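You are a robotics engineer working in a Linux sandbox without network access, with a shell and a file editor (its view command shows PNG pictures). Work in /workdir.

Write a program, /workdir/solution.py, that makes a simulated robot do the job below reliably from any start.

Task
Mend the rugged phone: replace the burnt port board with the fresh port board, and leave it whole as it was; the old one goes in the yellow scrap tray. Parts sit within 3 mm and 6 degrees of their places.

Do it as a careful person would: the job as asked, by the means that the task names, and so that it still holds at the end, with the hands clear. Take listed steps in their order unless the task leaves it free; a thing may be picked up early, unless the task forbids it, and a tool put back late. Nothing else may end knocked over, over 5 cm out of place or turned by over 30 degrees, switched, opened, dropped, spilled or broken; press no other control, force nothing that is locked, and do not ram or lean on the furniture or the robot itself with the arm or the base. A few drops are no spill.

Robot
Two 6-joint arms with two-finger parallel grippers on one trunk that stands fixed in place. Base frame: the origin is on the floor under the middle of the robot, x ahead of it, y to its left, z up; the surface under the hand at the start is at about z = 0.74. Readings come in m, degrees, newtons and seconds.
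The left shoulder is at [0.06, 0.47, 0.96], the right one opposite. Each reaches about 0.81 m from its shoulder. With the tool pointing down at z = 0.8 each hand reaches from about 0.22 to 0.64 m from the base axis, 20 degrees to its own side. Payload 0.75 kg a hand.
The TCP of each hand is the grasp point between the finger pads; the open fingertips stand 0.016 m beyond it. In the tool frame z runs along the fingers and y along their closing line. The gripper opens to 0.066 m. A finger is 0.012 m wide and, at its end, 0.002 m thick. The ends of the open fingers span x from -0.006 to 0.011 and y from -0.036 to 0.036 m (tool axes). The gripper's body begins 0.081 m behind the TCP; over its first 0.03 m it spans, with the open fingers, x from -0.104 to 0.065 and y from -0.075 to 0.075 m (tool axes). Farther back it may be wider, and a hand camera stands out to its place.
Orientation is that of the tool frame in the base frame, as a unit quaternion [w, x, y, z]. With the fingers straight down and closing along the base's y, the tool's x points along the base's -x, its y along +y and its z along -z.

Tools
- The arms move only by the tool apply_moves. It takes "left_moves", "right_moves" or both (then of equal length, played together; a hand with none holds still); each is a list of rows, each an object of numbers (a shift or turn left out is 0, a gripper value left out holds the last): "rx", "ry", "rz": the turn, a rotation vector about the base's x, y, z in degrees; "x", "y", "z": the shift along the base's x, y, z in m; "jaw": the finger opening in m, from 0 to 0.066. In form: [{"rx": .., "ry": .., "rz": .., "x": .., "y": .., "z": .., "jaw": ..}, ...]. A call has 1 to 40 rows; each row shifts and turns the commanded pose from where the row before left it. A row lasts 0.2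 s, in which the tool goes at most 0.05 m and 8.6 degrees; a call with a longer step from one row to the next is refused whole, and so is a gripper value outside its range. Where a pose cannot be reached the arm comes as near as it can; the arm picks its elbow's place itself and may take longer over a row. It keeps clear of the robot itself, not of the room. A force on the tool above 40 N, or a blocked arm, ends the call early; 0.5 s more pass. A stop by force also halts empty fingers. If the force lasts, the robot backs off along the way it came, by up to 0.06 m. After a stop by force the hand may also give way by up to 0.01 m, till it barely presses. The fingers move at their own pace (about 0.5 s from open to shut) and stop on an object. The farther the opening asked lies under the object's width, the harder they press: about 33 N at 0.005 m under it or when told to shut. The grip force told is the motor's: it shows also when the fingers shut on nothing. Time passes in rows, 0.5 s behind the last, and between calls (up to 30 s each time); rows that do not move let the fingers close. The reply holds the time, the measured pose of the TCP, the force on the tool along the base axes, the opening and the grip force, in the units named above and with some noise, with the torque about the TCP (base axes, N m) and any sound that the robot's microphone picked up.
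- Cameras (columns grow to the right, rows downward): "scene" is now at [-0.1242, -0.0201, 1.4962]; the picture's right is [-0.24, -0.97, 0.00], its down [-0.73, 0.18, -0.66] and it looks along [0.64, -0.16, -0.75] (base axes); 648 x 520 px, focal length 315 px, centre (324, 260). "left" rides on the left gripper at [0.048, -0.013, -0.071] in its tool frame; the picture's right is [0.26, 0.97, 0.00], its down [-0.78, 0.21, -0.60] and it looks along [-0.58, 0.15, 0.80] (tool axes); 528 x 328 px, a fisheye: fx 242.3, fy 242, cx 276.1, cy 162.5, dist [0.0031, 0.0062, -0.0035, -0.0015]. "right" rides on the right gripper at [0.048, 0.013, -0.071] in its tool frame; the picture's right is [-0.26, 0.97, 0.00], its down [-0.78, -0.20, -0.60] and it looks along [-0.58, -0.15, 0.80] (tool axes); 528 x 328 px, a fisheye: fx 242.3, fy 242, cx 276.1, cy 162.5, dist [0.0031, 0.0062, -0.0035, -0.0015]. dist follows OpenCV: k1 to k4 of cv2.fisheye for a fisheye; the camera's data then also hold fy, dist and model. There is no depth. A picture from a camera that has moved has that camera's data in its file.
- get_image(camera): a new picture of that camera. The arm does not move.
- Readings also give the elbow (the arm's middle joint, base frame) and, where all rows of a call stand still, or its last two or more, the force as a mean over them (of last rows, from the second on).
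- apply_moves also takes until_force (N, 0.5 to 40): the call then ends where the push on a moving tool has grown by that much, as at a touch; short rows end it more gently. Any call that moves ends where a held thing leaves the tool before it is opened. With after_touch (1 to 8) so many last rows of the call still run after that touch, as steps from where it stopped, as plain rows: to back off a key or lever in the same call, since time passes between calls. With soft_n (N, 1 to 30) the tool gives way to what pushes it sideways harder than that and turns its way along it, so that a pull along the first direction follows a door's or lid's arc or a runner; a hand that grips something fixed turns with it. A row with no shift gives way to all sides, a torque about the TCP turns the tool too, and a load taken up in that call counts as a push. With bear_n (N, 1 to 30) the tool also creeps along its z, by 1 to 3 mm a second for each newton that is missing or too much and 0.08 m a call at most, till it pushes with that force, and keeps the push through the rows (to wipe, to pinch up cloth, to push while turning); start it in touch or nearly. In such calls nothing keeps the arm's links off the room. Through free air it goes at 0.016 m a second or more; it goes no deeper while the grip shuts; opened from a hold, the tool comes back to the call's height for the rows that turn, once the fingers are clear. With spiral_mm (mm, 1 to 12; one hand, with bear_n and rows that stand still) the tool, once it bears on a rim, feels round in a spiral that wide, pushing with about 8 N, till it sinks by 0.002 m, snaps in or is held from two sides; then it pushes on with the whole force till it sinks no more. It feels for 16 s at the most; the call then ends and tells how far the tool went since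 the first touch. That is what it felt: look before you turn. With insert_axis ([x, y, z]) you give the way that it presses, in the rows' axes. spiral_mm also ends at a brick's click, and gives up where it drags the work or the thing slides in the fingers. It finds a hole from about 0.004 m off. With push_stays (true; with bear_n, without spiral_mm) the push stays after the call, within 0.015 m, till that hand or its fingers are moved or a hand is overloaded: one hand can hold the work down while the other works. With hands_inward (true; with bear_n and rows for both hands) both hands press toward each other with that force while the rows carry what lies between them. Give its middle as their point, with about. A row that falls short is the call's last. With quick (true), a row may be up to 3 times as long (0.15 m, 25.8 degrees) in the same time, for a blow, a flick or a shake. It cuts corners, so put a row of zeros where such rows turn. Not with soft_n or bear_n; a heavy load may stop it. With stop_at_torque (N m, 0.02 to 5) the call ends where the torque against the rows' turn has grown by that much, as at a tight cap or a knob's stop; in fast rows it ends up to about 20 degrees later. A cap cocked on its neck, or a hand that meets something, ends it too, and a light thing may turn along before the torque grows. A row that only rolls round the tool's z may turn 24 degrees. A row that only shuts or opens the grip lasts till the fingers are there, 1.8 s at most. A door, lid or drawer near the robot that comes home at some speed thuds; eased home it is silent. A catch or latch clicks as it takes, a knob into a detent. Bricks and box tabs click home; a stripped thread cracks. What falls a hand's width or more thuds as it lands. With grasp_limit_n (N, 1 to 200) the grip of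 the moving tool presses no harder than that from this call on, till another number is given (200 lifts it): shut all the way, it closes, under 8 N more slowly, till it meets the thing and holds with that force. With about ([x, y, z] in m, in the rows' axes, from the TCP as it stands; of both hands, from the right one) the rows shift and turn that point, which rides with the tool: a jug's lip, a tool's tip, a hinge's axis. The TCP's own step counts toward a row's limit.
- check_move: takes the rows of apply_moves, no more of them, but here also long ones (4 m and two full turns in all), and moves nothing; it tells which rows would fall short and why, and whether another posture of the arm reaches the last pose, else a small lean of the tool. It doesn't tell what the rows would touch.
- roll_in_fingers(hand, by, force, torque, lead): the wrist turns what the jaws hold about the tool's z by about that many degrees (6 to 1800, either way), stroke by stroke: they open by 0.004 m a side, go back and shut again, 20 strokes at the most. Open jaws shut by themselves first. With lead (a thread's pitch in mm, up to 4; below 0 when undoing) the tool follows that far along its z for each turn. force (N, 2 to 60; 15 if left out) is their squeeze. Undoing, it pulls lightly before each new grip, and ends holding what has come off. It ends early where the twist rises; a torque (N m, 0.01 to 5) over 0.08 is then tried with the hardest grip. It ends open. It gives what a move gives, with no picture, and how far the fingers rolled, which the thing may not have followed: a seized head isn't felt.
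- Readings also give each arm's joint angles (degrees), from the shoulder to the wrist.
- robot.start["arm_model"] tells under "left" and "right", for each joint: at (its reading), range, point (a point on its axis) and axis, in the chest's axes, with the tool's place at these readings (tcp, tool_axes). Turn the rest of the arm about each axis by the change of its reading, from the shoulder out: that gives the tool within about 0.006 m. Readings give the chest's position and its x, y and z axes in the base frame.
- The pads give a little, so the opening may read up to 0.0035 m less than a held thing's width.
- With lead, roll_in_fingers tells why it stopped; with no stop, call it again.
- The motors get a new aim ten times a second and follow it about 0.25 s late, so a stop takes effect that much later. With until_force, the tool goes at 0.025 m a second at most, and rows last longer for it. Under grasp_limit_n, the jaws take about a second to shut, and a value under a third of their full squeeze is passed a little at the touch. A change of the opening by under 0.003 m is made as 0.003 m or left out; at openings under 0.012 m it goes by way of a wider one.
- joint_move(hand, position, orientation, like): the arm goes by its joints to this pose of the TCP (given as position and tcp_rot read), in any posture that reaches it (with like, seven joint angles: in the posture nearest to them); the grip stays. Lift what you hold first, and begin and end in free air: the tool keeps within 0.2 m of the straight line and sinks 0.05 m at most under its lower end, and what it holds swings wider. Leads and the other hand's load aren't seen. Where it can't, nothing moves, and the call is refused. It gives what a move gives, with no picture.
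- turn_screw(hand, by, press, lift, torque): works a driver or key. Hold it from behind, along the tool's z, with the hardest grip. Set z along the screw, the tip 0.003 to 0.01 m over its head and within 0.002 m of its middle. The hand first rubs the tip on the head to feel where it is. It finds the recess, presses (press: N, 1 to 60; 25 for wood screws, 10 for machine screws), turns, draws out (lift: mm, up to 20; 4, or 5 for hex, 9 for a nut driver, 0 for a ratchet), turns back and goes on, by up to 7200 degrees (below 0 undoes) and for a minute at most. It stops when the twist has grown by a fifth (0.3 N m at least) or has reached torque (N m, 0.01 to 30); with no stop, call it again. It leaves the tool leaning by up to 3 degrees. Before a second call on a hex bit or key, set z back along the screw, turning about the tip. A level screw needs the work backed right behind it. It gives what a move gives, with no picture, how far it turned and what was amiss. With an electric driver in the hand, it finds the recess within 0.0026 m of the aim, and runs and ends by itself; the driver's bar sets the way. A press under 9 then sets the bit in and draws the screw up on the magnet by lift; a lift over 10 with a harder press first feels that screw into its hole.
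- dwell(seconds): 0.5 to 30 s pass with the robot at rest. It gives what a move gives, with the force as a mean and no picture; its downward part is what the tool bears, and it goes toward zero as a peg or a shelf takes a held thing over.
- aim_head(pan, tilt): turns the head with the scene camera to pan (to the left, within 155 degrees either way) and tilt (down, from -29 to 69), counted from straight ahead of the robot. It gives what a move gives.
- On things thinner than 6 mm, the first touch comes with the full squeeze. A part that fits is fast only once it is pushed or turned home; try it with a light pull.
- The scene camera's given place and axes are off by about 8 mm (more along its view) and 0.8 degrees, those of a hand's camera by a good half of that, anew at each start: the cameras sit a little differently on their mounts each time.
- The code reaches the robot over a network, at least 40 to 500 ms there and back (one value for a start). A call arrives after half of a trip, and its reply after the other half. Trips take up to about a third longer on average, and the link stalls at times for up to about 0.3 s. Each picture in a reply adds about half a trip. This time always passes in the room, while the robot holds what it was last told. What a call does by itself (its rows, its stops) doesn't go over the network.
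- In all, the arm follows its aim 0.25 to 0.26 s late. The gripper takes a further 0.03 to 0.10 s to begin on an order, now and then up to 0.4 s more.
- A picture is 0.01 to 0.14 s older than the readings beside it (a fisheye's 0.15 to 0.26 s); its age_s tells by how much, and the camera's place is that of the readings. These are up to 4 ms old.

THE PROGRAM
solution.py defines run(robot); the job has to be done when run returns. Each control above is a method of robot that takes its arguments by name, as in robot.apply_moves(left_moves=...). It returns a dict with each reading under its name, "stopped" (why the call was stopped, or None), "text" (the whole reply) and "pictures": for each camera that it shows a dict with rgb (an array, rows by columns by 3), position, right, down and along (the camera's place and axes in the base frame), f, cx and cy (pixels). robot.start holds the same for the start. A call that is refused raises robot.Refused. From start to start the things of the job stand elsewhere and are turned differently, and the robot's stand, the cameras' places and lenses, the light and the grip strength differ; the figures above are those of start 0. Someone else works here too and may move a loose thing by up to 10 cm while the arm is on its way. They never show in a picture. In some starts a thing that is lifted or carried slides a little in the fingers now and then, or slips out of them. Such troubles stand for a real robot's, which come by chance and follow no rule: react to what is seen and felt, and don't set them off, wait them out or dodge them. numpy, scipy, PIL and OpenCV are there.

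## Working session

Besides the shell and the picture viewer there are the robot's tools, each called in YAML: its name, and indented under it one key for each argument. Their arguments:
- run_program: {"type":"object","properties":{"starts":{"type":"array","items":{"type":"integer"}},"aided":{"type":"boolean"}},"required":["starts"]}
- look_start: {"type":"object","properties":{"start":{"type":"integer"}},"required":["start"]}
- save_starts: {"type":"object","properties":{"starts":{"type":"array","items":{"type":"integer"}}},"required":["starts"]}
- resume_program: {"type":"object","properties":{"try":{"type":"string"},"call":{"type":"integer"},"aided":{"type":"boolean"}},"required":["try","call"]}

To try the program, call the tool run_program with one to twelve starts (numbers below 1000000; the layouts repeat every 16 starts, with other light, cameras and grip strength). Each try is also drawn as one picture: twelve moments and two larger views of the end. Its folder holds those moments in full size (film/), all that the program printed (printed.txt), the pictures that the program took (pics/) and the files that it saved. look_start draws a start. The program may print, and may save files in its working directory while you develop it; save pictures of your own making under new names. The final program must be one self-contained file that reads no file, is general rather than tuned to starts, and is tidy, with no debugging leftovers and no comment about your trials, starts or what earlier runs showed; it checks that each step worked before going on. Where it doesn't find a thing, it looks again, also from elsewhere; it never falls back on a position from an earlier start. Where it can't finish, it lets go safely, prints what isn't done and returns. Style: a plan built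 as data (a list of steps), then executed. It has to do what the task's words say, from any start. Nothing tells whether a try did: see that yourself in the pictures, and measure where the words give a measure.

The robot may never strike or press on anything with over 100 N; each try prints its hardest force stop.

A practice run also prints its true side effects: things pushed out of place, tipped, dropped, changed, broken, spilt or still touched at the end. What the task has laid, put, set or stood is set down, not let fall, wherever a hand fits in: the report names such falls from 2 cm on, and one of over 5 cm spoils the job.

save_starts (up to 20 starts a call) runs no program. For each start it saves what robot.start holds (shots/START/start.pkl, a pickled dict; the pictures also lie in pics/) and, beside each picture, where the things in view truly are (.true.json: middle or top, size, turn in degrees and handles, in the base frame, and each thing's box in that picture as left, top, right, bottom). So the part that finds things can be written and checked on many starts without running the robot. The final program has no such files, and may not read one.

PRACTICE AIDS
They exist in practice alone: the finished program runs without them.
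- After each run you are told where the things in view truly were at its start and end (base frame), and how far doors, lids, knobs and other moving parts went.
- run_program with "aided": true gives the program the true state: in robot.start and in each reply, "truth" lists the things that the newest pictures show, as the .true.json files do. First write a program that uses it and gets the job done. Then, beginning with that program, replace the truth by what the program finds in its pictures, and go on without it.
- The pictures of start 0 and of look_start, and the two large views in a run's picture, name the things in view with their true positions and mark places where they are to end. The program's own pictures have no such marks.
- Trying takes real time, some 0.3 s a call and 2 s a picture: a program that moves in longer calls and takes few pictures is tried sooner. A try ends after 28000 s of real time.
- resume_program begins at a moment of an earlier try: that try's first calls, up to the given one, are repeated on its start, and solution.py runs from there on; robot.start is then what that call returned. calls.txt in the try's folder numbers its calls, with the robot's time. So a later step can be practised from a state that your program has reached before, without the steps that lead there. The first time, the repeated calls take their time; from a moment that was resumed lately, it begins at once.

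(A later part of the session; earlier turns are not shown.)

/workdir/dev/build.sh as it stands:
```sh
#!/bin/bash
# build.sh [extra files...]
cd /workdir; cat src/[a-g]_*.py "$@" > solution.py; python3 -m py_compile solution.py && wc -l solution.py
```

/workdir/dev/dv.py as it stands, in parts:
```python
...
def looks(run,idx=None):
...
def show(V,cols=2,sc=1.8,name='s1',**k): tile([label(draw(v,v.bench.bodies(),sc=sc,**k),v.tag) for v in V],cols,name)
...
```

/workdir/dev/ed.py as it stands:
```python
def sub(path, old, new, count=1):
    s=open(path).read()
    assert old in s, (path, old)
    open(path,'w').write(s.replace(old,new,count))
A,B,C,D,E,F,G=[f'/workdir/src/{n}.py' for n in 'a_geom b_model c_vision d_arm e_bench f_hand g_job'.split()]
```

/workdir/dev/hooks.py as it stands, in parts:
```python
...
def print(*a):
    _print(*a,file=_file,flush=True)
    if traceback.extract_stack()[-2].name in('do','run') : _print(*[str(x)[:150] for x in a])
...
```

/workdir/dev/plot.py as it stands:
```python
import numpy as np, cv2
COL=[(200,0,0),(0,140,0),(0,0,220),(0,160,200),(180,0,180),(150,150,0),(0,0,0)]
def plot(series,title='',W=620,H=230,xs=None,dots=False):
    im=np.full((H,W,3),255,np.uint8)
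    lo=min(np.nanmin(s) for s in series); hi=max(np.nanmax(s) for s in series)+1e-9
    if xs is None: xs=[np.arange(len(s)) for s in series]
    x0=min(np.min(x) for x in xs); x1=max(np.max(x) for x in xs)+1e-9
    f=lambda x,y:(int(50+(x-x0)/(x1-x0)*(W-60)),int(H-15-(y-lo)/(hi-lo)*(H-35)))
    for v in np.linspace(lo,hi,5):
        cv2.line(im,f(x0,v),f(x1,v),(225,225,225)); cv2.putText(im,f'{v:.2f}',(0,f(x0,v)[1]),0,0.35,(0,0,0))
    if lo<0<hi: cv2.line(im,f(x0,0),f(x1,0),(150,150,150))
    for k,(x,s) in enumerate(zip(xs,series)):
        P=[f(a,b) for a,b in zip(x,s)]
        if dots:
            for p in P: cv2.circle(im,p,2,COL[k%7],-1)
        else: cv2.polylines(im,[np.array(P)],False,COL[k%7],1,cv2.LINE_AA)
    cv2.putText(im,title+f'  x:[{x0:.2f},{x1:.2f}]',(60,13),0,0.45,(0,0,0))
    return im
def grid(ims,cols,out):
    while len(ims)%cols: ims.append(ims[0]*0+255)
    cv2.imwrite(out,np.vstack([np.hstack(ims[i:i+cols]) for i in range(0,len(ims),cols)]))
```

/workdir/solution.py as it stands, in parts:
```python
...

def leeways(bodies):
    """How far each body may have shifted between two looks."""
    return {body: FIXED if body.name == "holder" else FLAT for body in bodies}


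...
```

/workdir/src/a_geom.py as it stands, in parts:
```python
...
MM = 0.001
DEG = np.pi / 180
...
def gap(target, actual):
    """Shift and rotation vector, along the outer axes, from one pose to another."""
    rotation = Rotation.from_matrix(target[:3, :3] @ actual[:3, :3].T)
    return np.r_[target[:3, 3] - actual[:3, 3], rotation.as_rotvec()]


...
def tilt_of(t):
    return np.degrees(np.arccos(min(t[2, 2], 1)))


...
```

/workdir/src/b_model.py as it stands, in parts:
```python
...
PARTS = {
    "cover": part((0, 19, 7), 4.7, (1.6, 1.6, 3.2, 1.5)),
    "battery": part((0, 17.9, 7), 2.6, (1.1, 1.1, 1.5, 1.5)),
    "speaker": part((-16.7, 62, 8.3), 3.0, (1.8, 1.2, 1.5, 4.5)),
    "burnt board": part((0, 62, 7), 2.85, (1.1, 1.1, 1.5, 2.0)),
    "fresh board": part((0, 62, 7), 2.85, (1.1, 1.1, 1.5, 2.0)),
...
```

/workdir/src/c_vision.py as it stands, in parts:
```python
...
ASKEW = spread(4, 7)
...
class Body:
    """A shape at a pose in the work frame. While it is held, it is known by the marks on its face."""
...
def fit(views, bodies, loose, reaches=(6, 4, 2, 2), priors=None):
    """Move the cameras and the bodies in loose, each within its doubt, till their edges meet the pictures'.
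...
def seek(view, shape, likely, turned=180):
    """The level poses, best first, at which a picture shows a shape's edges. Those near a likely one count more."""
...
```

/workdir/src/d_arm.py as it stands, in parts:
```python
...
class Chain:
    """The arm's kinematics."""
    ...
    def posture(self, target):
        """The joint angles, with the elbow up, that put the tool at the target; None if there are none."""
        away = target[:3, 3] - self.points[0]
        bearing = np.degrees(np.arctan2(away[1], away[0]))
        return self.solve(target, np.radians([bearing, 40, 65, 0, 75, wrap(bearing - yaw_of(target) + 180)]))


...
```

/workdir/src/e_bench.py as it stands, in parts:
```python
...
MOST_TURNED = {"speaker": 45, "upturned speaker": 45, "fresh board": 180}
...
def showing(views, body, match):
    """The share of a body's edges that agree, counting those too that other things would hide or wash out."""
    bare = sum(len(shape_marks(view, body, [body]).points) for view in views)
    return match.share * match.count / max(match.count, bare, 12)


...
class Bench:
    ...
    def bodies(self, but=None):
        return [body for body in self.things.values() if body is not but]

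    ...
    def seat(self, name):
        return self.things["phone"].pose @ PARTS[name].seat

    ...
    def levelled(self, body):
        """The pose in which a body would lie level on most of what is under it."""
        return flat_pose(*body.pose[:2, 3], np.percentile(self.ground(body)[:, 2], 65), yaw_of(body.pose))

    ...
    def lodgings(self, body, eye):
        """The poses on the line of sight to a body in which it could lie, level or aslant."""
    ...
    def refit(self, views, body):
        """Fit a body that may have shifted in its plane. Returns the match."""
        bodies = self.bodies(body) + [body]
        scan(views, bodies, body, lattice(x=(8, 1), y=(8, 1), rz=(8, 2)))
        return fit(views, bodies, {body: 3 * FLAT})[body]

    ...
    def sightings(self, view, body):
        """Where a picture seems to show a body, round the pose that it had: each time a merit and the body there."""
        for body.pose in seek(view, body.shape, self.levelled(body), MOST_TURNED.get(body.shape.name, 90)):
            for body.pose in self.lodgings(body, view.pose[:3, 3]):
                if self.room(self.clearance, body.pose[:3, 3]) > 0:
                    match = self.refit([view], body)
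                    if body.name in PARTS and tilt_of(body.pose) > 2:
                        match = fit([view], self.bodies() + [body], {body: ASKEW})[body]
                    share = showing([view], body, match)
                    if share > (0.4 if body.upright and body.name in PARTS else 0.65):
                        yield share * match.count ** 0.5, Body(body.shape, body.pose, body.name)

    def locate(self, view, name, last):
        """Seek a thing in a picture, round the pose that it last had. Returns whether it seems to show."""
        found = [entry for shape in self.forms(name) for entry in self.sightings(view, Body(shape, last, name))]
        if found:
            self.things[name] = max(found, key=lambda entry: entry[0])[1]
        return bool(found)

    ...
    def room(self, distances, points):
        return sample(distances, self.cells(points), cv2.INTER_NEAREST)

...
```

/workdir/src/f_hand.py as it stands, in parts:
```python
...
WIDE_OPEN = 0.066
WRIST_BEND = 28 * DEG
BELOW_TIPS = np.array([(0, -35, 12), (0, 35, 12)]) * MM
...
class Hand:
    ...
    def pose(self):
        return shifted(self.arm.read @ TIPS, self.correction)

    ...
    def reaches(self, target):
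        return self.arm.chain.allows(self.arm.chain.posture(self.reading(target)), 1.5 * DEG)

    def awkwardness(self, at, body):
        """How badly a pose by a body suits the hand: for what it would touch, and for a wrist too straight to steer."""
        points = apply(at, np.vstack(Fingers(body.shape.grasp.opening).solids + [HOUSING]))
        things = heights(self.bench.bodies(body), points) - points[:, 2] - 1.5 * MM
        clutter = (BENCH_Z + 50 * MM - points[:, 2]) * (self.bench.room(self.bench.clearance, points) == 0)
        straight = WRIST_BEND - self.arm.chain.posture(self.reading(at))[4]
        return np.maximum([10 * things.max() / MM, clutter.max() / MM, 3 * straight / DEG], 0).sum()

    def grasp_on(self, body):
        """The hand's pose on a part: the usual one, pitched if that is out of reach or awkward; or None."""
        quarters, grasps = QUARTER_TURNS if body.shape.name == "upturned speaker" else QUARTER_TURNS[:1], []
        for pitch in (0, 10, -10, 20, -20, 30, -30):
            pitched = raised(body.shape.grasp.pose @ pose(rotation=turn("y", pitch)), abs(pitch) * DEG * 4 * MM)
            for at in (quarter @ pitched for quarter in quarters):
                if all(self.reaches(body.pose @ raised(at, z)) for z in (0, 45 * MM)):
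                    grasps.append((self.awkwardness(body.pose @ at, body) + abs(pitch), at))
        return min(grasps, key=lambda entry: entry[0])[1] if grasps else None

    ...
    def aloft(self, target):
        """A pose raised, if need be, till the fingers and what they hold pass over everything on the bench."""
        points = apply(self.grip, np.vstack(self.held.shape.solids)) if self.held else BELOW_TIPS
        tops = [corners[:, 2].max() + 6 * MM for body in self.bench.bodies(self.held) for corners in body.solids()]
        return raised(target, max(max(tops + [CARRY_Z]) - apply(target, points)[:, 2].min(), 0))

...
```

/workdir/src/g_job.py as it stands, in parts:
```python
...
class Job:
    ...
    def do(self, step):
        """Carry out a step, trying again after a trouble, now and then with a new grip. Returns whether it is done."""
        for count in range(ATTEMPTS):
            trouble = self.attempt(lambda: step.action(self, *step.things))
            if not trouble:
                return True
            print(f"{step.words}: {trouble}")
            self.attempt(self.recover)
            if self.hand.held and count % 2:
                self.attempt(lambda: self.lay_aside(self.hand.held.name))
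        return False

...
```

```bash
cd /workdir && grep -v "refit \|settle" runs/058_start13/log.txt | sed -n '/== put the fresh/,$p' | sed -n '/DROP/,$p' | cut -c1-130 | head -24; cat > /tmp/v.py <<'E'
exec(open('/workdir/dev/dv.py').read())
D=pickle.load(open('/workdir/runs/058_start13/looks.pkl','rb'))
i=[k for k,L in enumerate(D['looks']) if L['tag']=='find' and 'fresh board' not in L['things'] and k>30]
V=looks('058_start13',i[:3])+looks('058_start6',[69]); show(V,sc=1.5,dots=False)
E
python3 /tmp/v.py
```

```text
      DROP fresh board at [ 0. 59. 36.  0.  0. -0.] w 0.0
      lose fresh board
put the fresh board in: the fresh board slipped out of the fingers
  309 #225 L69 find tips [-91.   56.5 110.3] dc [-1.1 -2.8 -1.4 -1.1  0.7 -0.4] hold:0.87/389 phon:0.90/877 batt:0.80/164 spea:0.6
      locate fresh board [ 474.4 -142.8  762.    -3.    -6.5   90.3]
  318 #228 L70 examine tips [-31.4  60.6  44. ] dc [-1.6  1.5 -1.4 -0.   0.7  0.2] hold:0.86/147 phon:0.85/321 batt:0.97/97 spea:1
  322 #231 L71 examine tips [-5.6 19.5 47.2] dc [-0.6 -0.2  0.  -0.   0.1 -0.1] hold:0.90/176 phon:0.82/440 batt:0.95/183 boar:1.0
         refit_askew fresh board 0.32/0 [-25.2  43.9   7.    0.   -0.   90.2] [([0.434, -0.134, 0.747], -97.0, 155)]
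  328 #234 L72 find tips [-44.2 -18.5 113.1] dc [ 1.1 -0.2  0.5 -0.1 -0.5 -0.1] hold:0.85/386 phon:0.85/1053 batt:0.89/174 spea:1.
      locate False False
  338 #237 L73 find tips [-56.5 126.3 115.8] dc [ 1.8 -0.9  0.5 -0.2 -0.5 -0.4] hold:0.89/453 phon:0.84/1139 batt:0.94/146 spea:0.
      locate False False
  345 #240 L74 find tips [-221.5   80.1  112.5] dc [-0.2  0.9  0.7  0.7 -0.2  0.6] hold:0.84/362 phon:0.81/1067 batt:0.95/206 spea
      locate False False
  352 #243 L75 find tips [-91.7 118.  108.9] dc [-0.7 -0.5  0.4 -0.2  0.1 -0.4] hold:0.86/416 phon:0.89/596 batt:0.96/205 spea:0.7
      locate fresh board [ 476.2 -141.2  757.1   -0.     0.    89.4]
  361 #246 L76 examine tips [-28.6  62.2  40.2] dc [-3.   1.3 -3.  -0.1  1.6  0.8] hold:0.87/142 phon:0.82/362 batt:0.98/65 spea:0
  365 #249 L77 examine tips [-5.5 23.7 47. ] dc [-0.3 -0.  -0.   0.1  0.1 -0.1] hold:0.85/177 phon:0.82/433 batt:0.92/136 spea:0.8
         refit_askew fresh board 0.29/0 [-25.1  42.7   7.    0.   -0.   90.2] [([0.434, -0.134, 0.747], -97.0, 155)]
  373 #252 L78 find tips [-88.4  -0.2 111.8] dc [ 3.7 -1.5  1.9  0.  -1.4 -0.2] hold:0.87/370 phon:0.95/911 batt:0.68/139 spea:0.8
      locate False False
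      locate False False
  381 #255 L79 find tips [-222.   -78.4  113.3] dc [-1.2  0.4  1.3 -0.1  0.3  0.2] hold:1.00/254 phon:0.86/650 batt:1.00/54 tray:1
      locate board rest [336.3 -77.6 740.    0.   -0.  -25.7]
```

View /workdir/pics/s1.png

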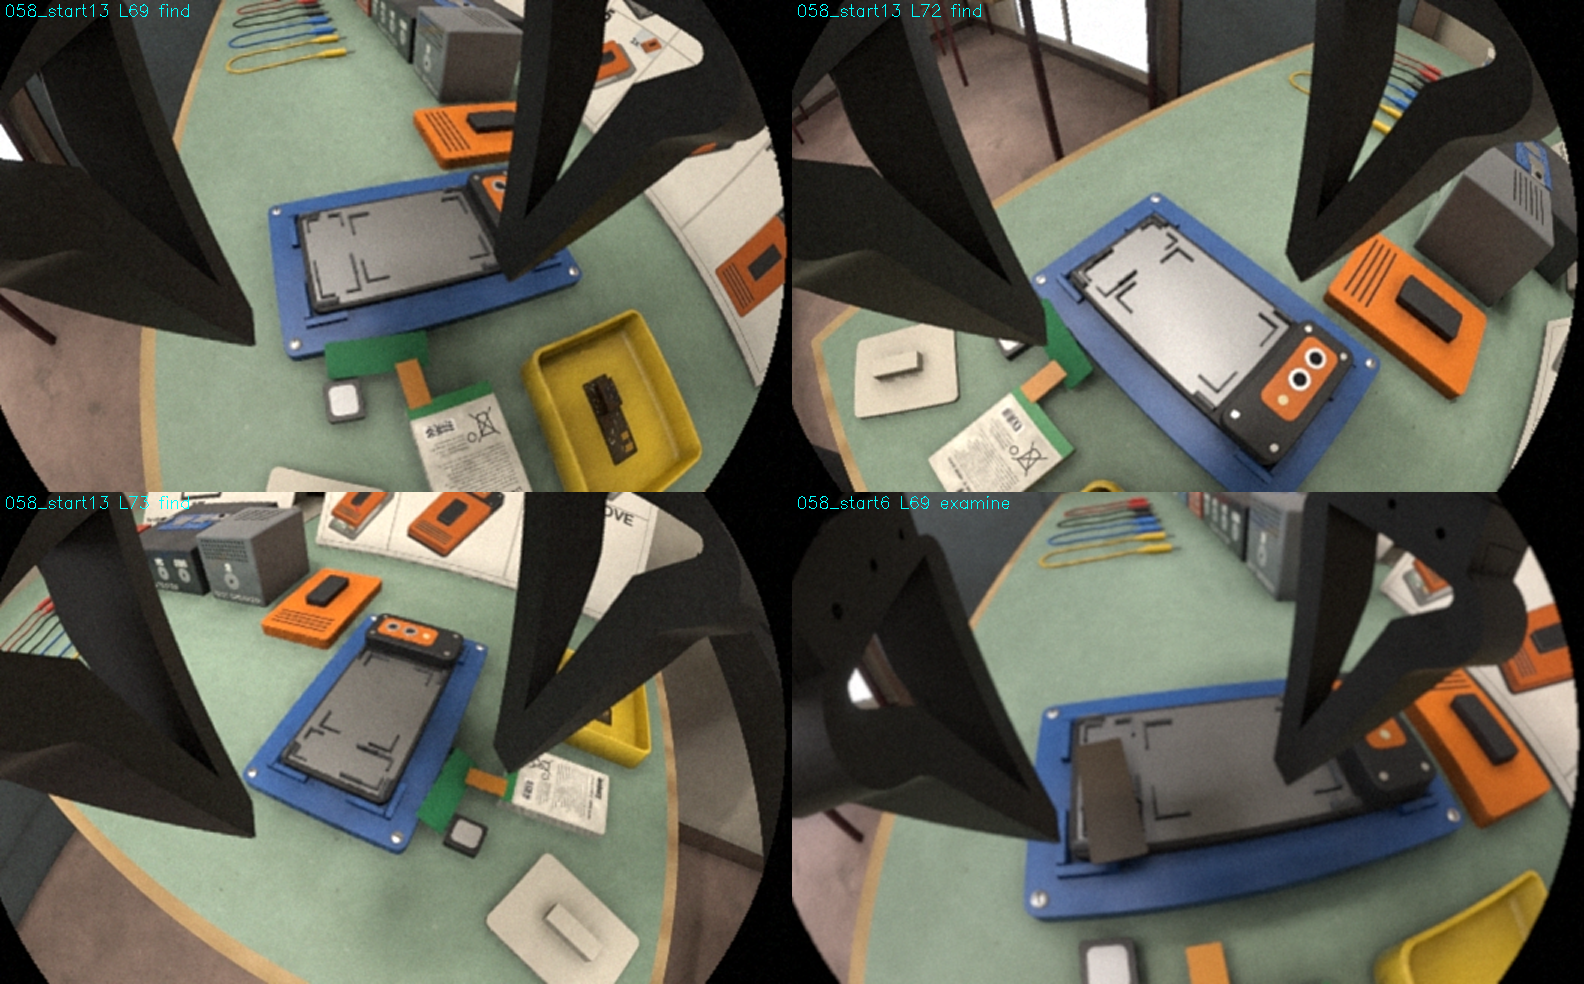

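```bash
cd /workdir && cat > /tmp/e.py <<'E'
exec(open('/workdir/dev/ed.py').read())
sub(E,'''        """Where a picture seems to show a body, round the pose that it had: each time a merit and the body there."""
        for body.pose in seek(view, body.shape, self.levelled(body), MOST_TURNED.get(body.shape.name, 90)):
            for body.pose in self.lodgings(body, view.pose[:3, 3]):
                if self.room(self.clearance, body.pose[:3, 3]) > 0:
                    match = self.refit([view], body)
                    if body.name in PARTS and tilt_of(body.pose) > 2:
                        match = fit([view], self.bodies() + [body], {body: ASKEW})[body]
                    share = showing([view], body, match)
                    if share > (0.4 if body.upright and body.name in PARTS else 0.65):
                        yield share * match.count ** 0.5, Body(body.shape, body.pose, body.name)
''','''        """Where a picture seems to show a body, round the pose that it had: each time a merit and the body there."""
        least = 0.4 if body.upright and body.name in PARTS else 0.65
        for body.pose in seek(view, body.shape, self.levelled(body), MOST_TURNED.get(body.shape.name, 90)):
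            for body.pose in self.lodgings(body, view.pose[:3, 3]):
                if self.room(self.clearance, body.pose[:3, 3]) > 0:
                    match = self.refit([view], body)
                    if body.name in PARTS and tilt_of(body.pose) > 2:
                        match = fit([view], self.bodies() + [body], {body: ASKEW})[body]
                    share = showing([view], body, match)
                    if share > least and not self.mistaken(body):
                        yield share * match.count ** 0.5, Body(body.shape, body.pose, body.name)

    def mistaken(self, body):
        """Whether a body lies just where another of the same size is known to: the two boards look alike."""
        alike = [other for other in self.bodies(body) if np.allclose(other.shape.size, body.shape.size)]
        return any(np.linalg.norm(gap(other.pose, body.pose)[:2]) < 15 * MM for other in alike)
''')
sub(F,'''                    grasps.append((self.awkwardness(body.pose @ at, body) + abs(pitch), at))
''','''                    useless = body.upright and not self.reaches(self.aloft(self.bench.seat(body.name) @ at))
                    grasps.append((self.awkwardness(body.pose @ at, body) + abs(pitch) + 100 * useless, at))
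''')
sub(G,'''        if self.hand.held and count % 2''','''        if self.hand.held and count % 2''') if False else None
E
python3 /tmp/e.py; sed -i 's/h.crowding(\([^)]*\),body)\/MM/h.awkwardness(\1,body)/g' dev/t_grasp.py; sed -i 's/c=h.awkwardness(body.pose@body.shape.grasp.pose,body)/c=h.awkwardness(body.pose@body.shape.grasp.pose,body) if h.reaches(body.pose@body.shape.grasp.pose) else -1/' dev/t_grasp.py; python3 dev/t_grasp.py 46 2>&1 | grep -v upturned | cut -c1-150 | tail -30
```

```text
046_start5 72 burnt board dev 10 usual cost 73 now 50 reach True [ 371. -182.  744.] 1 tilt 0 0.08s
048_start12 111 speaker dev 20 usual cost -1 now 19 reach False [469.  28. 740.] 48 tilt 0 0.06s
048_start13 17 cover dev 30 usual cost -1 now 0 reach False [ 564. -194.  755.] 10 tilt 23 0.05s
048_start8 17 cover dev 20 usual cost -1 now 0 reach False [ 552. -179.  755.] 2 tilt 23 0.05s
048_start9 75 burnt board dev 10 usual cost -1 now 0 reach False [486. -62. 759.] -4 tilt 14 0.06s
049_start55 82 cover dev 10 usual cost -1 now 0 reach False [ 604. -262.  740.] -30 tilt 0 0.05s
055_start3 57 speaker dev 10 usual cost 11 now 0 reach True [ 451. -324.  740.] 0 tilt 0 0.09s
058_start13 17 cover dev 10 usual cost -1 now 0 reach False [ 589. -267.  747.] 8 tilt 9 0.05s
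058_start6 121 fresh board dev 10 usual cost 22 now 0 reach True [ 419. -271.  740.] -1 tilt 0 0.10s
058_start6 133 fresh board dev 10 usual cost 23 now 0 reach True [ 417. -273.  740.] 0 tilt 0 0.09s
058_start6 145 fresh board dev 10 usual cost 23 now 0 reach True [ 417. -271.  740.] 0 tilt 0 0.09s
058_start6 155 fresh board dev 10 usual cost 23 now 0 reach True [ 417. -272.  740.] 0 tilt 0 0.08s
cover [0. 0. 0.]
battery [0.  0.  3.6]
speaker [ 0.   0.  11.2]
burnt board [ 0.   0.  72.8]
fresh board [ 0.  29.9 30.6]
speaker on edge [0. 0. 0.]
```

```bash
cd /workdir && grep -v "refit \|settle" runs/058_start6/log.txt | grep -B2 "holds the hand" | cut -c1-110; cat > /tmp/v.py <<'E'
exec(open('/workdir/dev/dv.py').read())
start=pickle.load(open('/workdir/shots/0/start.pkl','rb')); out=[]
for p in sorted(glob.glob('/workdir/runs/0[345]*/looks.pkl')):
    run=p.split('/')[-2]
    if int(run[:3])<34: continue
    D=pickle.load(open(p,'rb')); ch=Chain(dict(start,arm_model=D['model'])); ch.range[4,0]=-3
    for i,L in enumerate(D['looks']):
        if L['tag']!='hold': continue
        q=ch.posture(L['read'])
        if q is not None and q[4]<30*DEG: out.append((round(np.degrees(q[4])),run,i,D['looks'][min(i+1,len(D['looks'])-1)]['held']))
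print(sorted(out))
E
python3 /tmp/v.py
```

```text
  690 #407 L124 put_in tips [14.2 60.2 23. ] dc [0.1 0.  0.5 0.2 0.  0. ] fres:0.99/354 hold:0.86/131 phon:0.7
         held [12.5 -1.7  4.1] at [ 1.7 61.9 18.9  0.2  0.1 -0.1] w 0.0109 [([0.502, -0.073, 0.773], 180.0, 1)
put the fresh board in: something holds the hand back
--
  754 #448 L136 put_in tips [16.2 58.8 18.5] dc [ 0.1 -0.1  0.3  0.2  0.1  0.1] fres:0.99/338 hold:0.97/98 pho
         held [14.  -1.8  4.2] at [ 2.2 60.7 14.2  0.2 -0.   0. ] w 0.0109 [([0.502, -0.074, 0.769], 180.0, 0)
put the fresh board in: something holds the hand back
--
  855 #515 L158 put_in tips [15.7 61.3 20.5] dc [-0.2 -0.4  0.2  0.2  0.1  0. ] fres:0.95/350 hold:0.97/95 pho
         held [14.4 -1.8  4.5] at [ 1.3 63.2 16.   0.6 -0.2 -0.2] w 0.0109 [([0.501, -0.071, 0.77], 179.0, 0)]
put the fresh board in: something holds the hand back
[(14, '052_start7', 57, 'speaker'), (20, '052_start2', 144, 'speaker'), (25, '058_start6', 102, 'fresh board'), (26, '055_start3', 57, 'speaker'), (27, '054_start3', 176, 'speaker'), (27, '058_start3', 56, 'speaker'), (28, '054_start3', 110, 'speaker'), (28, '054_start3', 199, 'speaker'), (28, '058_start6', 111, 'fresh board'), (29, '054_start3', 48, 'speaker')]
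```

```bash
cd /workdir && sed -i 's/^WRIST_BEND = 28 \* DEG/WRIST_BEND = 22 * DEG/' src/f_hand.py && python3 dev/t_grasp.py 46 2>&1 | grep -v upturned | grep dev | cut -c1-120; dev/build.sh; awk 'length>120{print FILENAME": "FNR": "length}' src/*.py; python3 -m pyflakes solution.py 2>&1 | head; cat > /tmp/u.py <<'E'
import ast,re,collections
s=open('/workdir/solution.py').read(); t=ast.parse(s)
names=[n.name for n in ast.walk(t) if isinstance(n,(ast.FunctionDef,ast.ClassDef))]+[x.id for n in t.body if isinstance(n,ast.Assign) for x in n.targets if isinstance(x,ast.Name)]
attrs={n.attr for n in ast.walk(t) if isinstance(n,ast.Attribute) and isinstance(n.ctx,ast.Store)}
loads=collections.Counter([n.id for n in ast.walk(t) if isinstance(n,ast.Name) and isinstance(n.ctx,ast.Load)]+[n.attr for n in ast.walk(t) if isinstance(n,ast.Attribute) and isinstance(n.ctx,ast.Load)])
print('unused',[n for n in set(names)|attrs if not loads[n]])
for f in ast.walk(t):
    if isinstance(f,ast.FunctionDef):
        st={n.id for n in ast.walk(f) if isinstance(n,ast.Name) and isinstance(n.ctx,ast.Store)}|{a.arg for a in f.args.args}; ld={n.id for n in ast.walk(f) if isinstance(n,ast.Name) and isinstance(n.ctx,ast.Load)}
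        u=st-ld-{'_','self'}
        if u: print(f.name,u)
print([c for c in re.findall(r'"(\w+)": \(\d',s) if s.count(f'"{c}"')<2])
E
python3 /tmp/u.py; grep -n "print\|open(" solution.py
```

```text
046_start5 72 burnt board dev 10 usual cost 73 now 50 reach True [ 371. -182.  744.] 1 tilt 0 0.07s
048_start12 111 speaker dev 20 usual cost -1 now 19 reach False [469.  28. 740.] 48 tilt 0 0.05s
048_start13 17 cover dev 30 usual cost -1 now 0 reach False [ 564. -194.  755.] 10 tilt 23 0.04s
048_start8 17 cover dev 20 usual cost -1 now 0 reach False [ 552. -179.  755.] 2 tilt 23 0.04s
048_start9 75 burnt board dev 10 usual cost -1 now 0 reach False [486. -62. 759.] -4 tilt 14 0.05s
049_start55 82 cover dev 10 usual cost -1 now 0 reach False [ 604. -262.  740.] -30 tilt 0 0.04s
058_start13 17 cover dev 10 usual cost -1 now 0 reach False [ 589. -267.  747.] 8 tilt 9 0.05s
1607 solution.py
python3.13: No module named pyflakes
unused ['__init__']
[]
1014:        footprint = np.vstack([grid(1, 1, 1 / 6).reshape(-1, 3) * half, apply(on_part, np.vstack([fingers, sight]))])
1018:            room = self.room(nearest, places + footprint @ rotation).min(1)
1564:            print(f"{step.words}: {trouble}")
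1605:            print("Not done: " + "; ".join(left.words for left in PLAN[index:]) + ".")
1607:    print("The phone is mended, and the burnt board lies in the tray.")
```

```bash
cd /workdir && sed -i 's/leeways(/looseness(/g' src/*.py && dev/build.sh && awk 'length>120{print FILENAME": "FNR": "length}' src/*.py; cp solution.py old/solution_059.py; rm -rf old/src9; cp -r src old/src9
```

```text
1607 solution.py
```

run_program:
  starts: [88,89,90,91,92,93,94,95,96,97,98,99]

```text
start 88: the program ran to its end; ended at 506 s after 293 calls; force stops 0; side effects: none; picture: runs/059_start88/film.png
truly, at the start (base frame, m): fresh port board middle [0.374, -0.074, 0.756], turned -177.0 degrees; orange back cover middle [0.5, -0.116, 0.768], turned -180.0 degrees; yellow scrap tray top [0.35, -0.205, 0.744], turned -180.0 degrees; board rest middle [0.374, -0.074, 0.746], turned -177.0 degrees; yellow scrap tray middle [0.35, -0.205, 0.752], turned -180.0 degrees; rugged phone middle [0.5, -0.135, 0.759], turned -180.0 degrees; leaflet middle [0.497, -0.483, 0.873], turned 176.0 degrees
truly, at the end (base frame, m): fresh port board middle [0.5, -0.073, 0.761], turned -179.0 degrees; orange back cover middle [0.5, -0.115, 0.768], turned -180.0 degrees; burnt port board middle [0.347, -0.206, 0.748], turned 179.0 degrees; yellow scrap tray top [0.35, -0.205, 0.744], turned -180.0 degrees; board rest middle [0.374, -0.074, 0.746], turned -177.0 degrees; yellow scrap tray middle [0.35, -0.205, 0.752], turned -180.0 degrees; rugged phone middle [0.5, -0.135, 0.759], turned -180.0 degrees; leaflet middle [0.497, -0.483, 0.873], turned 176.0 degrees
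The phone is mended, and the burnt board lies in the tray.

start 89: the program ran to its end; ended at 505 s after 315 calls; force stops 0; side effects: none; picture: runs/059_start89/film.png
truly, at the start (base frame, m): fresh port board middle [0.345, -0.08, 0.756], turned 170.0 degrees; orange back cover middle [0.5, -0.116, 0.768], turned 180.0 degrees; yellow scrap tray top [0.35, -0.205, 0.744], turned -180.0 degrees; leaflet middle [0.543, -0.436, 0.873], turned 162.0 degrees; board rest middle [0.345, -0.08, 0.746], turned 170.0 degrees; yellow scrap tray middle [0.35, -0.205, 0.752], turned -180.0 degrees; rugged phone middle [0.5, -0.135, 0.759], turned 180.0 degrees
truly, at the end (base frame, m): fresh port board middle [0.5, -0.073, 0.761], turned -180.0 degrees; orange back cover middle [0.5, -0.116, 0.768], turned -180.0 degrees; burnt port board middle [0.35, -0.205, 0.748], turned 180.0 degrees; yellow scrap tray top [0.35, -0.205, 0.744], turned 180.0 degrees; board rest middle [0.345, -0.08, 0.746], turned 170.0 degrees; yellow scrap tray middle [0.35, -0.205, 0.752], turned 180.0 degrees; rugged phone middle [0.5, -0.135, 0.759], turned -180.0 degrees; leaflet middle [0.543, -0.436, 0.873], turned 162.0 degrees
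The phone is mended, and the burnt board lies in the tray.

start 90: the program ran to its end; ended at 393 s after 285 calls; force stops 0; side effects: none; picture: runs/059_start90/film.png
truly, at the start (base frame, m): fresh port board middle [0.32, -0.049, 0.756], turned 169.0 degrees; orange back cover middle [0.5, -0.116, 0.768], turned 180.0 degrees; yellow scrap tray top [0.374, -0.181, 0.744], turned 112.0 degrees; leaflet middle [0.511, -0.468, 0.873], turned 178.0 degrees; board rest middle [0.32, -0.049, 0.746], turned 169.0 degrees; yellow scrap tray middle [0.374, -0.181, 0.752], turned 112.0 degrees; rugged phone middle [0.5, -0.135, 0.759], turned 180.0 degrees
truly, at the end (base frame, m): fresh port board middle [0.5, -0.073, 0.761], turned -180.0 degrees; orange back cover middle [0.5, -0.116, 0.768], turned -180.0 degrees; burnt port board middle [0.374, -0.183, 0.748], turned 112.0 degrees; yellow scrap tray top [0.374, -0.181, 0.744], turned 112.0 degrees; board rest middle [0.32, -0.049, 0.746], turned 169.0 degrees; yellow scrap tray middle [0.374, -0.181, 0.752], turned 112.0 degrees; rugged phone middle [0.5, -0.135, 0.759], turned -180.0 degrees; leaflet middle [0.511, -0.468, 0.873], turned 178.0 degrees
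The phone is mended, and the burnt board lies in the tray.

start 91: the program ran to its end; ended at 441 s after 293 calls; force stops 0; side effects: none; picture: runs/059_start91/film.png
truly, at the start (base frame, m): fresh port board middle [0.323, -0.102, 0.756], turned 168.0 degrees; orange back cover middle [0.5, -0.116, 0.768], turned 180.0 degrees; yellow scrap tray top [0.35, -0.205, 0.744], turned -180.0 degrees; yellow scrap tray middle [0.35, -0.205, 0.752], turned -180.0 degrees; leaflet middle [0.502, -0.42, 0.873], turned 165.0 degrees; board rest middle [0.323, -0.102, 0.746], turned 168.0 degrees; rugged phone middle [0.5, -0.135, 0.759], turned 180.0 degrees
truly, at the end (base frame, m): fresh port board middle [0.5, -0.073, 0.761], turned -180.0 degrees; orange back cover middle [0.5, -0.116, 0.768], turned -180.0 degrees; burnt port board middle [0.349, -0.205, 0.748], turned 180.0 degrees; yellow scrap tray top [0.35, -0.205, 0.744], turned -180.0 degrees; board rest middle [0.323, -0.102, 0.746], turned 168.0 degrees; yellow scrap tray middle [0.35, -0.205, 0.752], turned -180.0 degrees; rugged phone middle [0.5, -0.135, 0.759], turned -180.0 degrees; leaflet middle [0.502, -0.42, 0.873], turned 165.0 degrees
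The phone is mended, and the burnt board lies in the tray.

start 92: the program ran to its end; ended at 432 s after 299 calls; force stops 0; side effects: none; picture: runs/059_start92/film.png
truly, at the start (base frame, m): fresh port board middle [0.344, -0.02, 0.756], turned 169.0 degrees; orange back cover middle [0.5, -0.116, 0.768], turned 180.0 degrees; yellow scrap tray top [0.35, -0.205, 0.744], turned -180.0 degrees; board rest middle [0.344, -0.02, 0.746], turned 169.0 degrees; leaflet middle [0.544, -0.433, 0.873], turned -174.0 degrees; rugged phone middle [0.5, -0.135, 0.759], turned 180.0 degrees; yellow scrap tray middle [0.35, -0.205, 0.752], turned -180.0 degrees
truly, at the end (base frame, m): fresh port board middle [0.499, -0.073, 0.761], turned -180.0 degrees; orange back cover middle [0.5, -0.116, 0.768], turned -180.0 degrees; burnt port board middle [0.35, -0.205, 0.748], turned 180.0 degrees; yellow scrap tray top [0.35, -0.205, 0.744], turned 180.0 degrees; yellow scrap tray middle [0.35, -0.205, 0.752], turned 180.0 degrees; board rest middle [0.344, -0.02, 0.746], turned 169.0 degrees; rugged phone middle [0.5, -0.135, 0.759], turned -180.0 degrees; leaflet middle [0.544, -0.433, 0.873], turned -174.0 degrees
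The phone is mended, and the burnt board lies in the tray.

start 93: the program ran to its end; ended at 404 s after 297 calls; force stops 0; side effects: none; picture: runs/059_start93/film.png
truly, at the start (base frame, m): fresh port board middle [0.333, -0.074, 0.756], turned 155.0 degrees; orange back cover middle [0.5, -0.166, 0.768], turned 180.0 degrees; yellow scrap tray top [0.35, -0.255, 0.744], turned -180.0 degrees; board rest middle [0.333, -0.074, 0.746], turned 155.0 degrees; leaflet middle [0.501, -0.518, 0.873], turned 178.0 degrees; yellow scrap tray middle [0.35, -0.255, 0.752], turned -180.0 degrees; rugged phone middle [0.5, -0.185, 0.759], turned 180.0 degrees
truly, at the end (base frame, m): fresh port board middle [0.5, -0.123, 0.761], turned 180.0 degrees; orange back cover middle [0.5, -0.166, 0.768], turned -180.0 degrees; burnt port board middle [0.35, -0.256, 0.748], turned 180.0 degrees; yellow scrap tray top [0.35, -0.255, 0.744], turned 180.0 degrees; yellow scrap tray middle [0.35, -0.255, 0.752], turned 180.0 degrees; board rest middle [0.333, -0.074, 0.746], turned 155.0 degrees; rugged phone middle [0.5, -0.185, 0.759], turned 180.0 degrees; leaflet middle [0.501, -0.518, 0.873], turned 178.0 degrees
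The phone is mended, and the burnt board lies in the tray.

start 94: the program ran to its end; ended at 390 s after 289 calls; force stops 0; side effects: none; picture: runs/059_start94/film.png
truly, at the start (base frame, m): fresh port board middle [0.328, -0.08, 0.756], turned -174.0 degrees; orange back cover middle [0.5, -0.116, 0.768], turned -180.0 degrees; yellow scrap tray top [0.35, -0.205, 0.744], turned -180.0 degrees; board rest middle [0.328, -0.08, 0.746], turned -174.0 degrees; yellow scrap tray middle [0.35, -0.205, 0.752], turned -180.0 degrees; rugged phone middle [0.5, -0.135, 0.759], turned -180.0 degrees; leaflet middle [0.518, -0.459, 0.873], turned -179.0 degrees
truly, at the end (base frame, m): fresh port board middle [0.5, -0.073, 0.761], turned -180.0 degrees; orange back cover middle [0.5, -0.115, 0.768], turned -180.0 degrees; burnt port board middle [0.349, -0.205, 0.748], turned 180.0 degrees; yellow scrap tray top [0.35, -0.205, 0.744], turned -180.0 degrees; board rest middle [0.328, -0.08, 0.746], turned -174.0 degrees; yellow scrap tray middle [0.35, -0.205, 0.752], turned -180.0 degrees; rugged phone middle [0.5, -0.135, 0.759], turned -180.0 degrees; leaflet middle [0.518, -0.459, 0.873], turned -179.0 degrees
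The phone is mended, and the burnt board lies in the tray.

start 95: the program ran to its end; ended at 757 s after 486 calls; force stops 0; side effects: none; picture: runs/059_start95/film.png
truly, at the start (base frame, m): fresh port board middle [0.343, -0.038, 0.756], turned -165.0 degrees; orange back cover middle [0.5, -0.116, 0.768], turned 180.0 degrees; yellow scrap tray top [0.35, -0.205, 0.744], turned -180.0 degrees; leaflet middle [0.52, -0.443, 0.873], turned 168.0 degrees; board rest middle [0.343, -0.038, 0.746], turned -165.0 degrees; yellow scrap tray middle [0.35, -0.205, 0.752], turned -180.0 degrees; rugged phone middle [0.5, -0.135, 0.759], turned 180.0 degrees
truly, at the end (base frame, m): fresh port board middle [0.5, -0.073, 0.761], turned -180.0 degrees; speaker module middle [0.483, -0.072, 0.762], turned -180.0 degrees; large battery middle [0.5, -0.116, 0.762], turned 180.0 degrees; orange back cover middle [0.612, -0.304, 0.751], turned 90.0 degrees; burnt port board middle [0.351, -0.206, 0.748], turned 180.0 degrees; yellow scrap tray top [0.35, -0.205, 0.744], turned -180.0 degrees; board rest middle [0.343, -0.038, 0.746], turned -165.0 degrees; yellow scrap tray middle [0.35, -0.205, 0.752], turned -180.0 degrees; rugged phone middle [0.5, -0.135, 0.759], turned 180.0 degrees; leaflet middle [0.52, -0.443, 0.873], turned 168.0 degrees
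take the cover off: the cover isn't where it was
press the cover home: the cover isn't where it was
press the cover home: the cover isn't where it was
press the cover home: the cover isn't where it was
press the cover home: the cover isn't where it was
press the cover home: the cover isn't where it was
Not done: press the cover home; draw the hand away.

start 96: the program ran to its end; ended at 449 s after 300 calls; force stops 0; side effects: none; picture: runs/059_start96/film.png
truly, at the start (base frame, m): fresh port board middle [0.36, -0.071, 0.756], turned -150.0 degrees; orange back cover middle [0.5, -0.116, 0.768], turned 180.0 degrees; yellow scrap tray top [0.35, -0.205, 0.744], turned -180.0 degrees; leaflet middle [0.529, -0.468, 0.873], turned 174.0 degrees; board rest middle [0.36, -0.071, 0.746], turned -150.0 degrees; yellow scrap tray middle [0.35, -0.205, 0.752], turned -180.0 degrees; rugged phone middle [0.5, -0.135, 0.759], turned 180.0 degrees
truly, at the end (base frame, m): fresh port board middle [0.5, -0.073, 0.761], turned 179.0 degrees; orange back cover middle [0.5, -0.116, 0.768], turned -180.0 degrees; burnt port board middle [0.349, -0.206, 0.748], turned 179.0 degrees; yellow scrap tray top [0.35, -0.205, 0.744], turned 180.0 degrees; board rest middle [0.36, -0.071, 0.746], turned -150.0 degrees; yellow scrap tray middle [0.35, -0.205, 0.752], turned 180.0 degrees; rugged phone middle [0.5, -0.135, 0.759], turned -180.0 degrees; leaflet middle [0.529, -0.468, 0.873], turned 174.0 degrees
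The phone is mended, and the burnt board lies in the tray.

start 97: the program ran to its end; ended at 522 s after 359 calls; force stops 0; side effects: none; picture: runs/059_start97/film.png
truly, at the start (base frame, m): fresh port board middle [0.348, -0.057, 0.756], turned 169.0 degrees; orange back cover middle [0.5, -0.116, 0.768], turned 180.0 degrees; yellow scrap tray top [0.37, -0.181, 0.744], turned 174.0 degrees; leaflet middle [0.505, -0.464, 0.873], turned -175.0 degrees; board rest middle [0.348, -0.057, 0.746], turned 169.0 degrees; yellow scrap tray middle [0.37, -0.181, 0.752], turned 174.0 degrees; rugged phone middle [0.5, -0.135, 0.759], turned 180.0 degrees
truly, at the end (base frame, m): fresh port board middle [0.5, -0.073, 0.761], turned -180.0 degrees; orange back cover middle [0.5, -0.116, 0.768], turned -180.0 degrees; burnt port board middle [0.369, -0.18, 0.748], turned 173.0 degrees; yellow scrap tray top [0.37, -0.181, 0.744], turned 174.0 degrees; board rest middle [0.348, -0.057, 0.746], turned 169.0 degrees; yellow scrap tray middle [0.37, -0.181, 0.752], turned 174.0 degrees; rugged phone middle [0.5, -0.135, 0.759], turned -180.0 degrees; leaflet middle [0.505, -0.464, 0.873], turned -175.0 degrees
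take the battery out: the battery slipped out of the fingers
put the battery back: the battery slipped out of the fingers
The phone is mended, and the burnt board lies in the tray.

start 98: the program ran to its end; ended at 392 s after 294 calls; force stops 0; side effects: none; picture: runs/059_start98/film.png
truly, at the start (base frame, m): fresh port board middle [0.354, -0.047, 0.756], turned -153.0 degrees; orange back cover middle [0.5, -0.116, 0.768], turned 180.0 degrees; yellow scrap tray top [0.357, -0.163, 0.744], turned -176.0 degrees; board rest middle [0.354, -0.047, 0.746], turned -153.0 degrees; yellow scrap tray middle [0.357, -0.163, 0.752], turned -176.0 degrees; leaflet middle [0.527, -0.493, 0.873], turned -174.0 degrees; rugged phone middle [0.5, -0.135, 0.759], turned 180.0 degrees
truly, at the end (base frame, m): fresh port board middle [0.5, -0.072, 0.761], turned -180.0 degrees; orange back cover middle [0.5, -0.115, 0.768], turned 180.0 degrees; burnt port board middle [0.358, -0.166, 0.748], turned -178.0 degrees; yellow scrap tray top [0.356, -0.167, 0.744], turned -178.0 degrees; yellow scrap tray middle [0.356, -0.167, 0.752], turned -178.0 degrees; board rest middle [0.354, -0.047, 0.746], turned -153.0 degrees; rugged phone middle [0.5, -0.135, 0.759], turned -180.0 degrees; leaflet middle [0.527, -0.493, 0.873], turned -174.0 degrees
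The phone is mended, and the burnt board lies in the tray.

start 99: the program ran to its end; ended at 471 s after 302 calls; force stops 0; side effects: none; picture: runs/059_start99/film.png
truly, at the start (base frame, m): fresh port board middle [0.418, -0.067, 0.756], turned 163.0 degrees; orange back cover middle [0.55, -0.166, 0.768], turned 180.0 degrees; yellow scrap tray top [0.4, -0.255, 0.744], turned -180.0 degrees; board rest middle [0.418, -0.067, 0.746], turned 163.0 degrees; yellow scrap tray middle [0.4, -0.255, 0.752], turned -180.0 degrees; rugged phone middle [0.55, -0.185, 0.759], turned 180.0 degrees; leaflet middle [0.571, -0.526, 0.873], turned -172.0 degrees
truly, at the end (base frame, m): fresh port board middle [0.55, -0.123, 0.761], turned -180.0 degrees; orange back cover middle [0.55, -0.166, 0.768], turned -180.0 degrees; burnt port board middle [0.398, -0.255, 0.748], turned 179.0 degrees; yellow scrap tray top [0.4, -0.255, 0.744], turned -180.0 degrees; yellow scrap tray middle [0.4, -0.255, 0.752], turned -180.0 degrees; board rest middle [0.418, -0.067, 0.746], turned 163.0 degrees; rugged phone middle [0.55, -0.185, 0.759], turned -180.0 degrees; leaflet middle [0.571, -0.526, 0.873], turned -172.0 degrees
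The phone is mended, and the burnt board lies in the tray.
```

```bash
cd /workdir && ls runs/059_start95 runs/059_start95/pics | head -100 && cat runs/059_start95/printed.txt && wc -l src/*.py
```

```text
runs/059_start95:
calls.txt
film
film.png
pics
printed.txt
solution.py

runs/059_start95/pics:
000_left.json
000_left.png
000_right.json
000_right.png
000_scene.json
000_scene.png
006_right.json
006_right.png
007_scene.json
007_scene.png
010_right.json
010_right.png
011_right.json
011_right.png
015_right.json
015_right.png
019_right.json
019_right.png
021_right.json
021_right.png
026_right.json
026_right.png
028_right.json
028_right.png
032_right.json
032_right.png
034_right.json
034_right.png
049_right.json
049_right.png
060_right.json
060_right.png
066_right.json
066_right.png
068_right.json
068_right.png
070_right.json
070_right.png
074_right.json
074_right.png
080_right.json
080_right.png
084_right.json
084_right.png
087_right.json
087_right.png
091_right.json
091_right.png
093_right.json
093_right.png
098_right.json
098_right.png
100_right.json
100_right.png
108_right.json
108_right.png
111_right.json
111_right.png
114_right.json
114_right.png
117_right.json
117_right.png
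119_right.json
119_right.png
122_right.json
122_right.png
126_right.json
126_right.png
128_right.json
128_right.png
129_right.json
129_right.png
131_right.json
131_right.png
137_right.json
137_right.png
139_right.json
139_right.png
144_right.json
144_right.png
147_right.json
147_right.png
149_right.json
149_right.png
152_right.json
152_right.png
156_right.json
156_right.png
158_right.json
158_right.png
160_right.json
take the cover off: the cover isn't where it was
press the cover home: the cover isn't where it was
press the cover home: the cover isn't where it was
press the cover home: the cover isn't where it was
press the cover home: the cover isn't where it was
press the cover home: the cover isn't where it was
Not done: press the cover home; draw the hand away.
  106 src/a_geom.py
  116 src/b_model.py
  392 src/c_vision.py
  204 src/d_arm.py
  206 src/e_bench.py
  184 src/f_hand.py
  399 src/g_job.py
 1607 total
```

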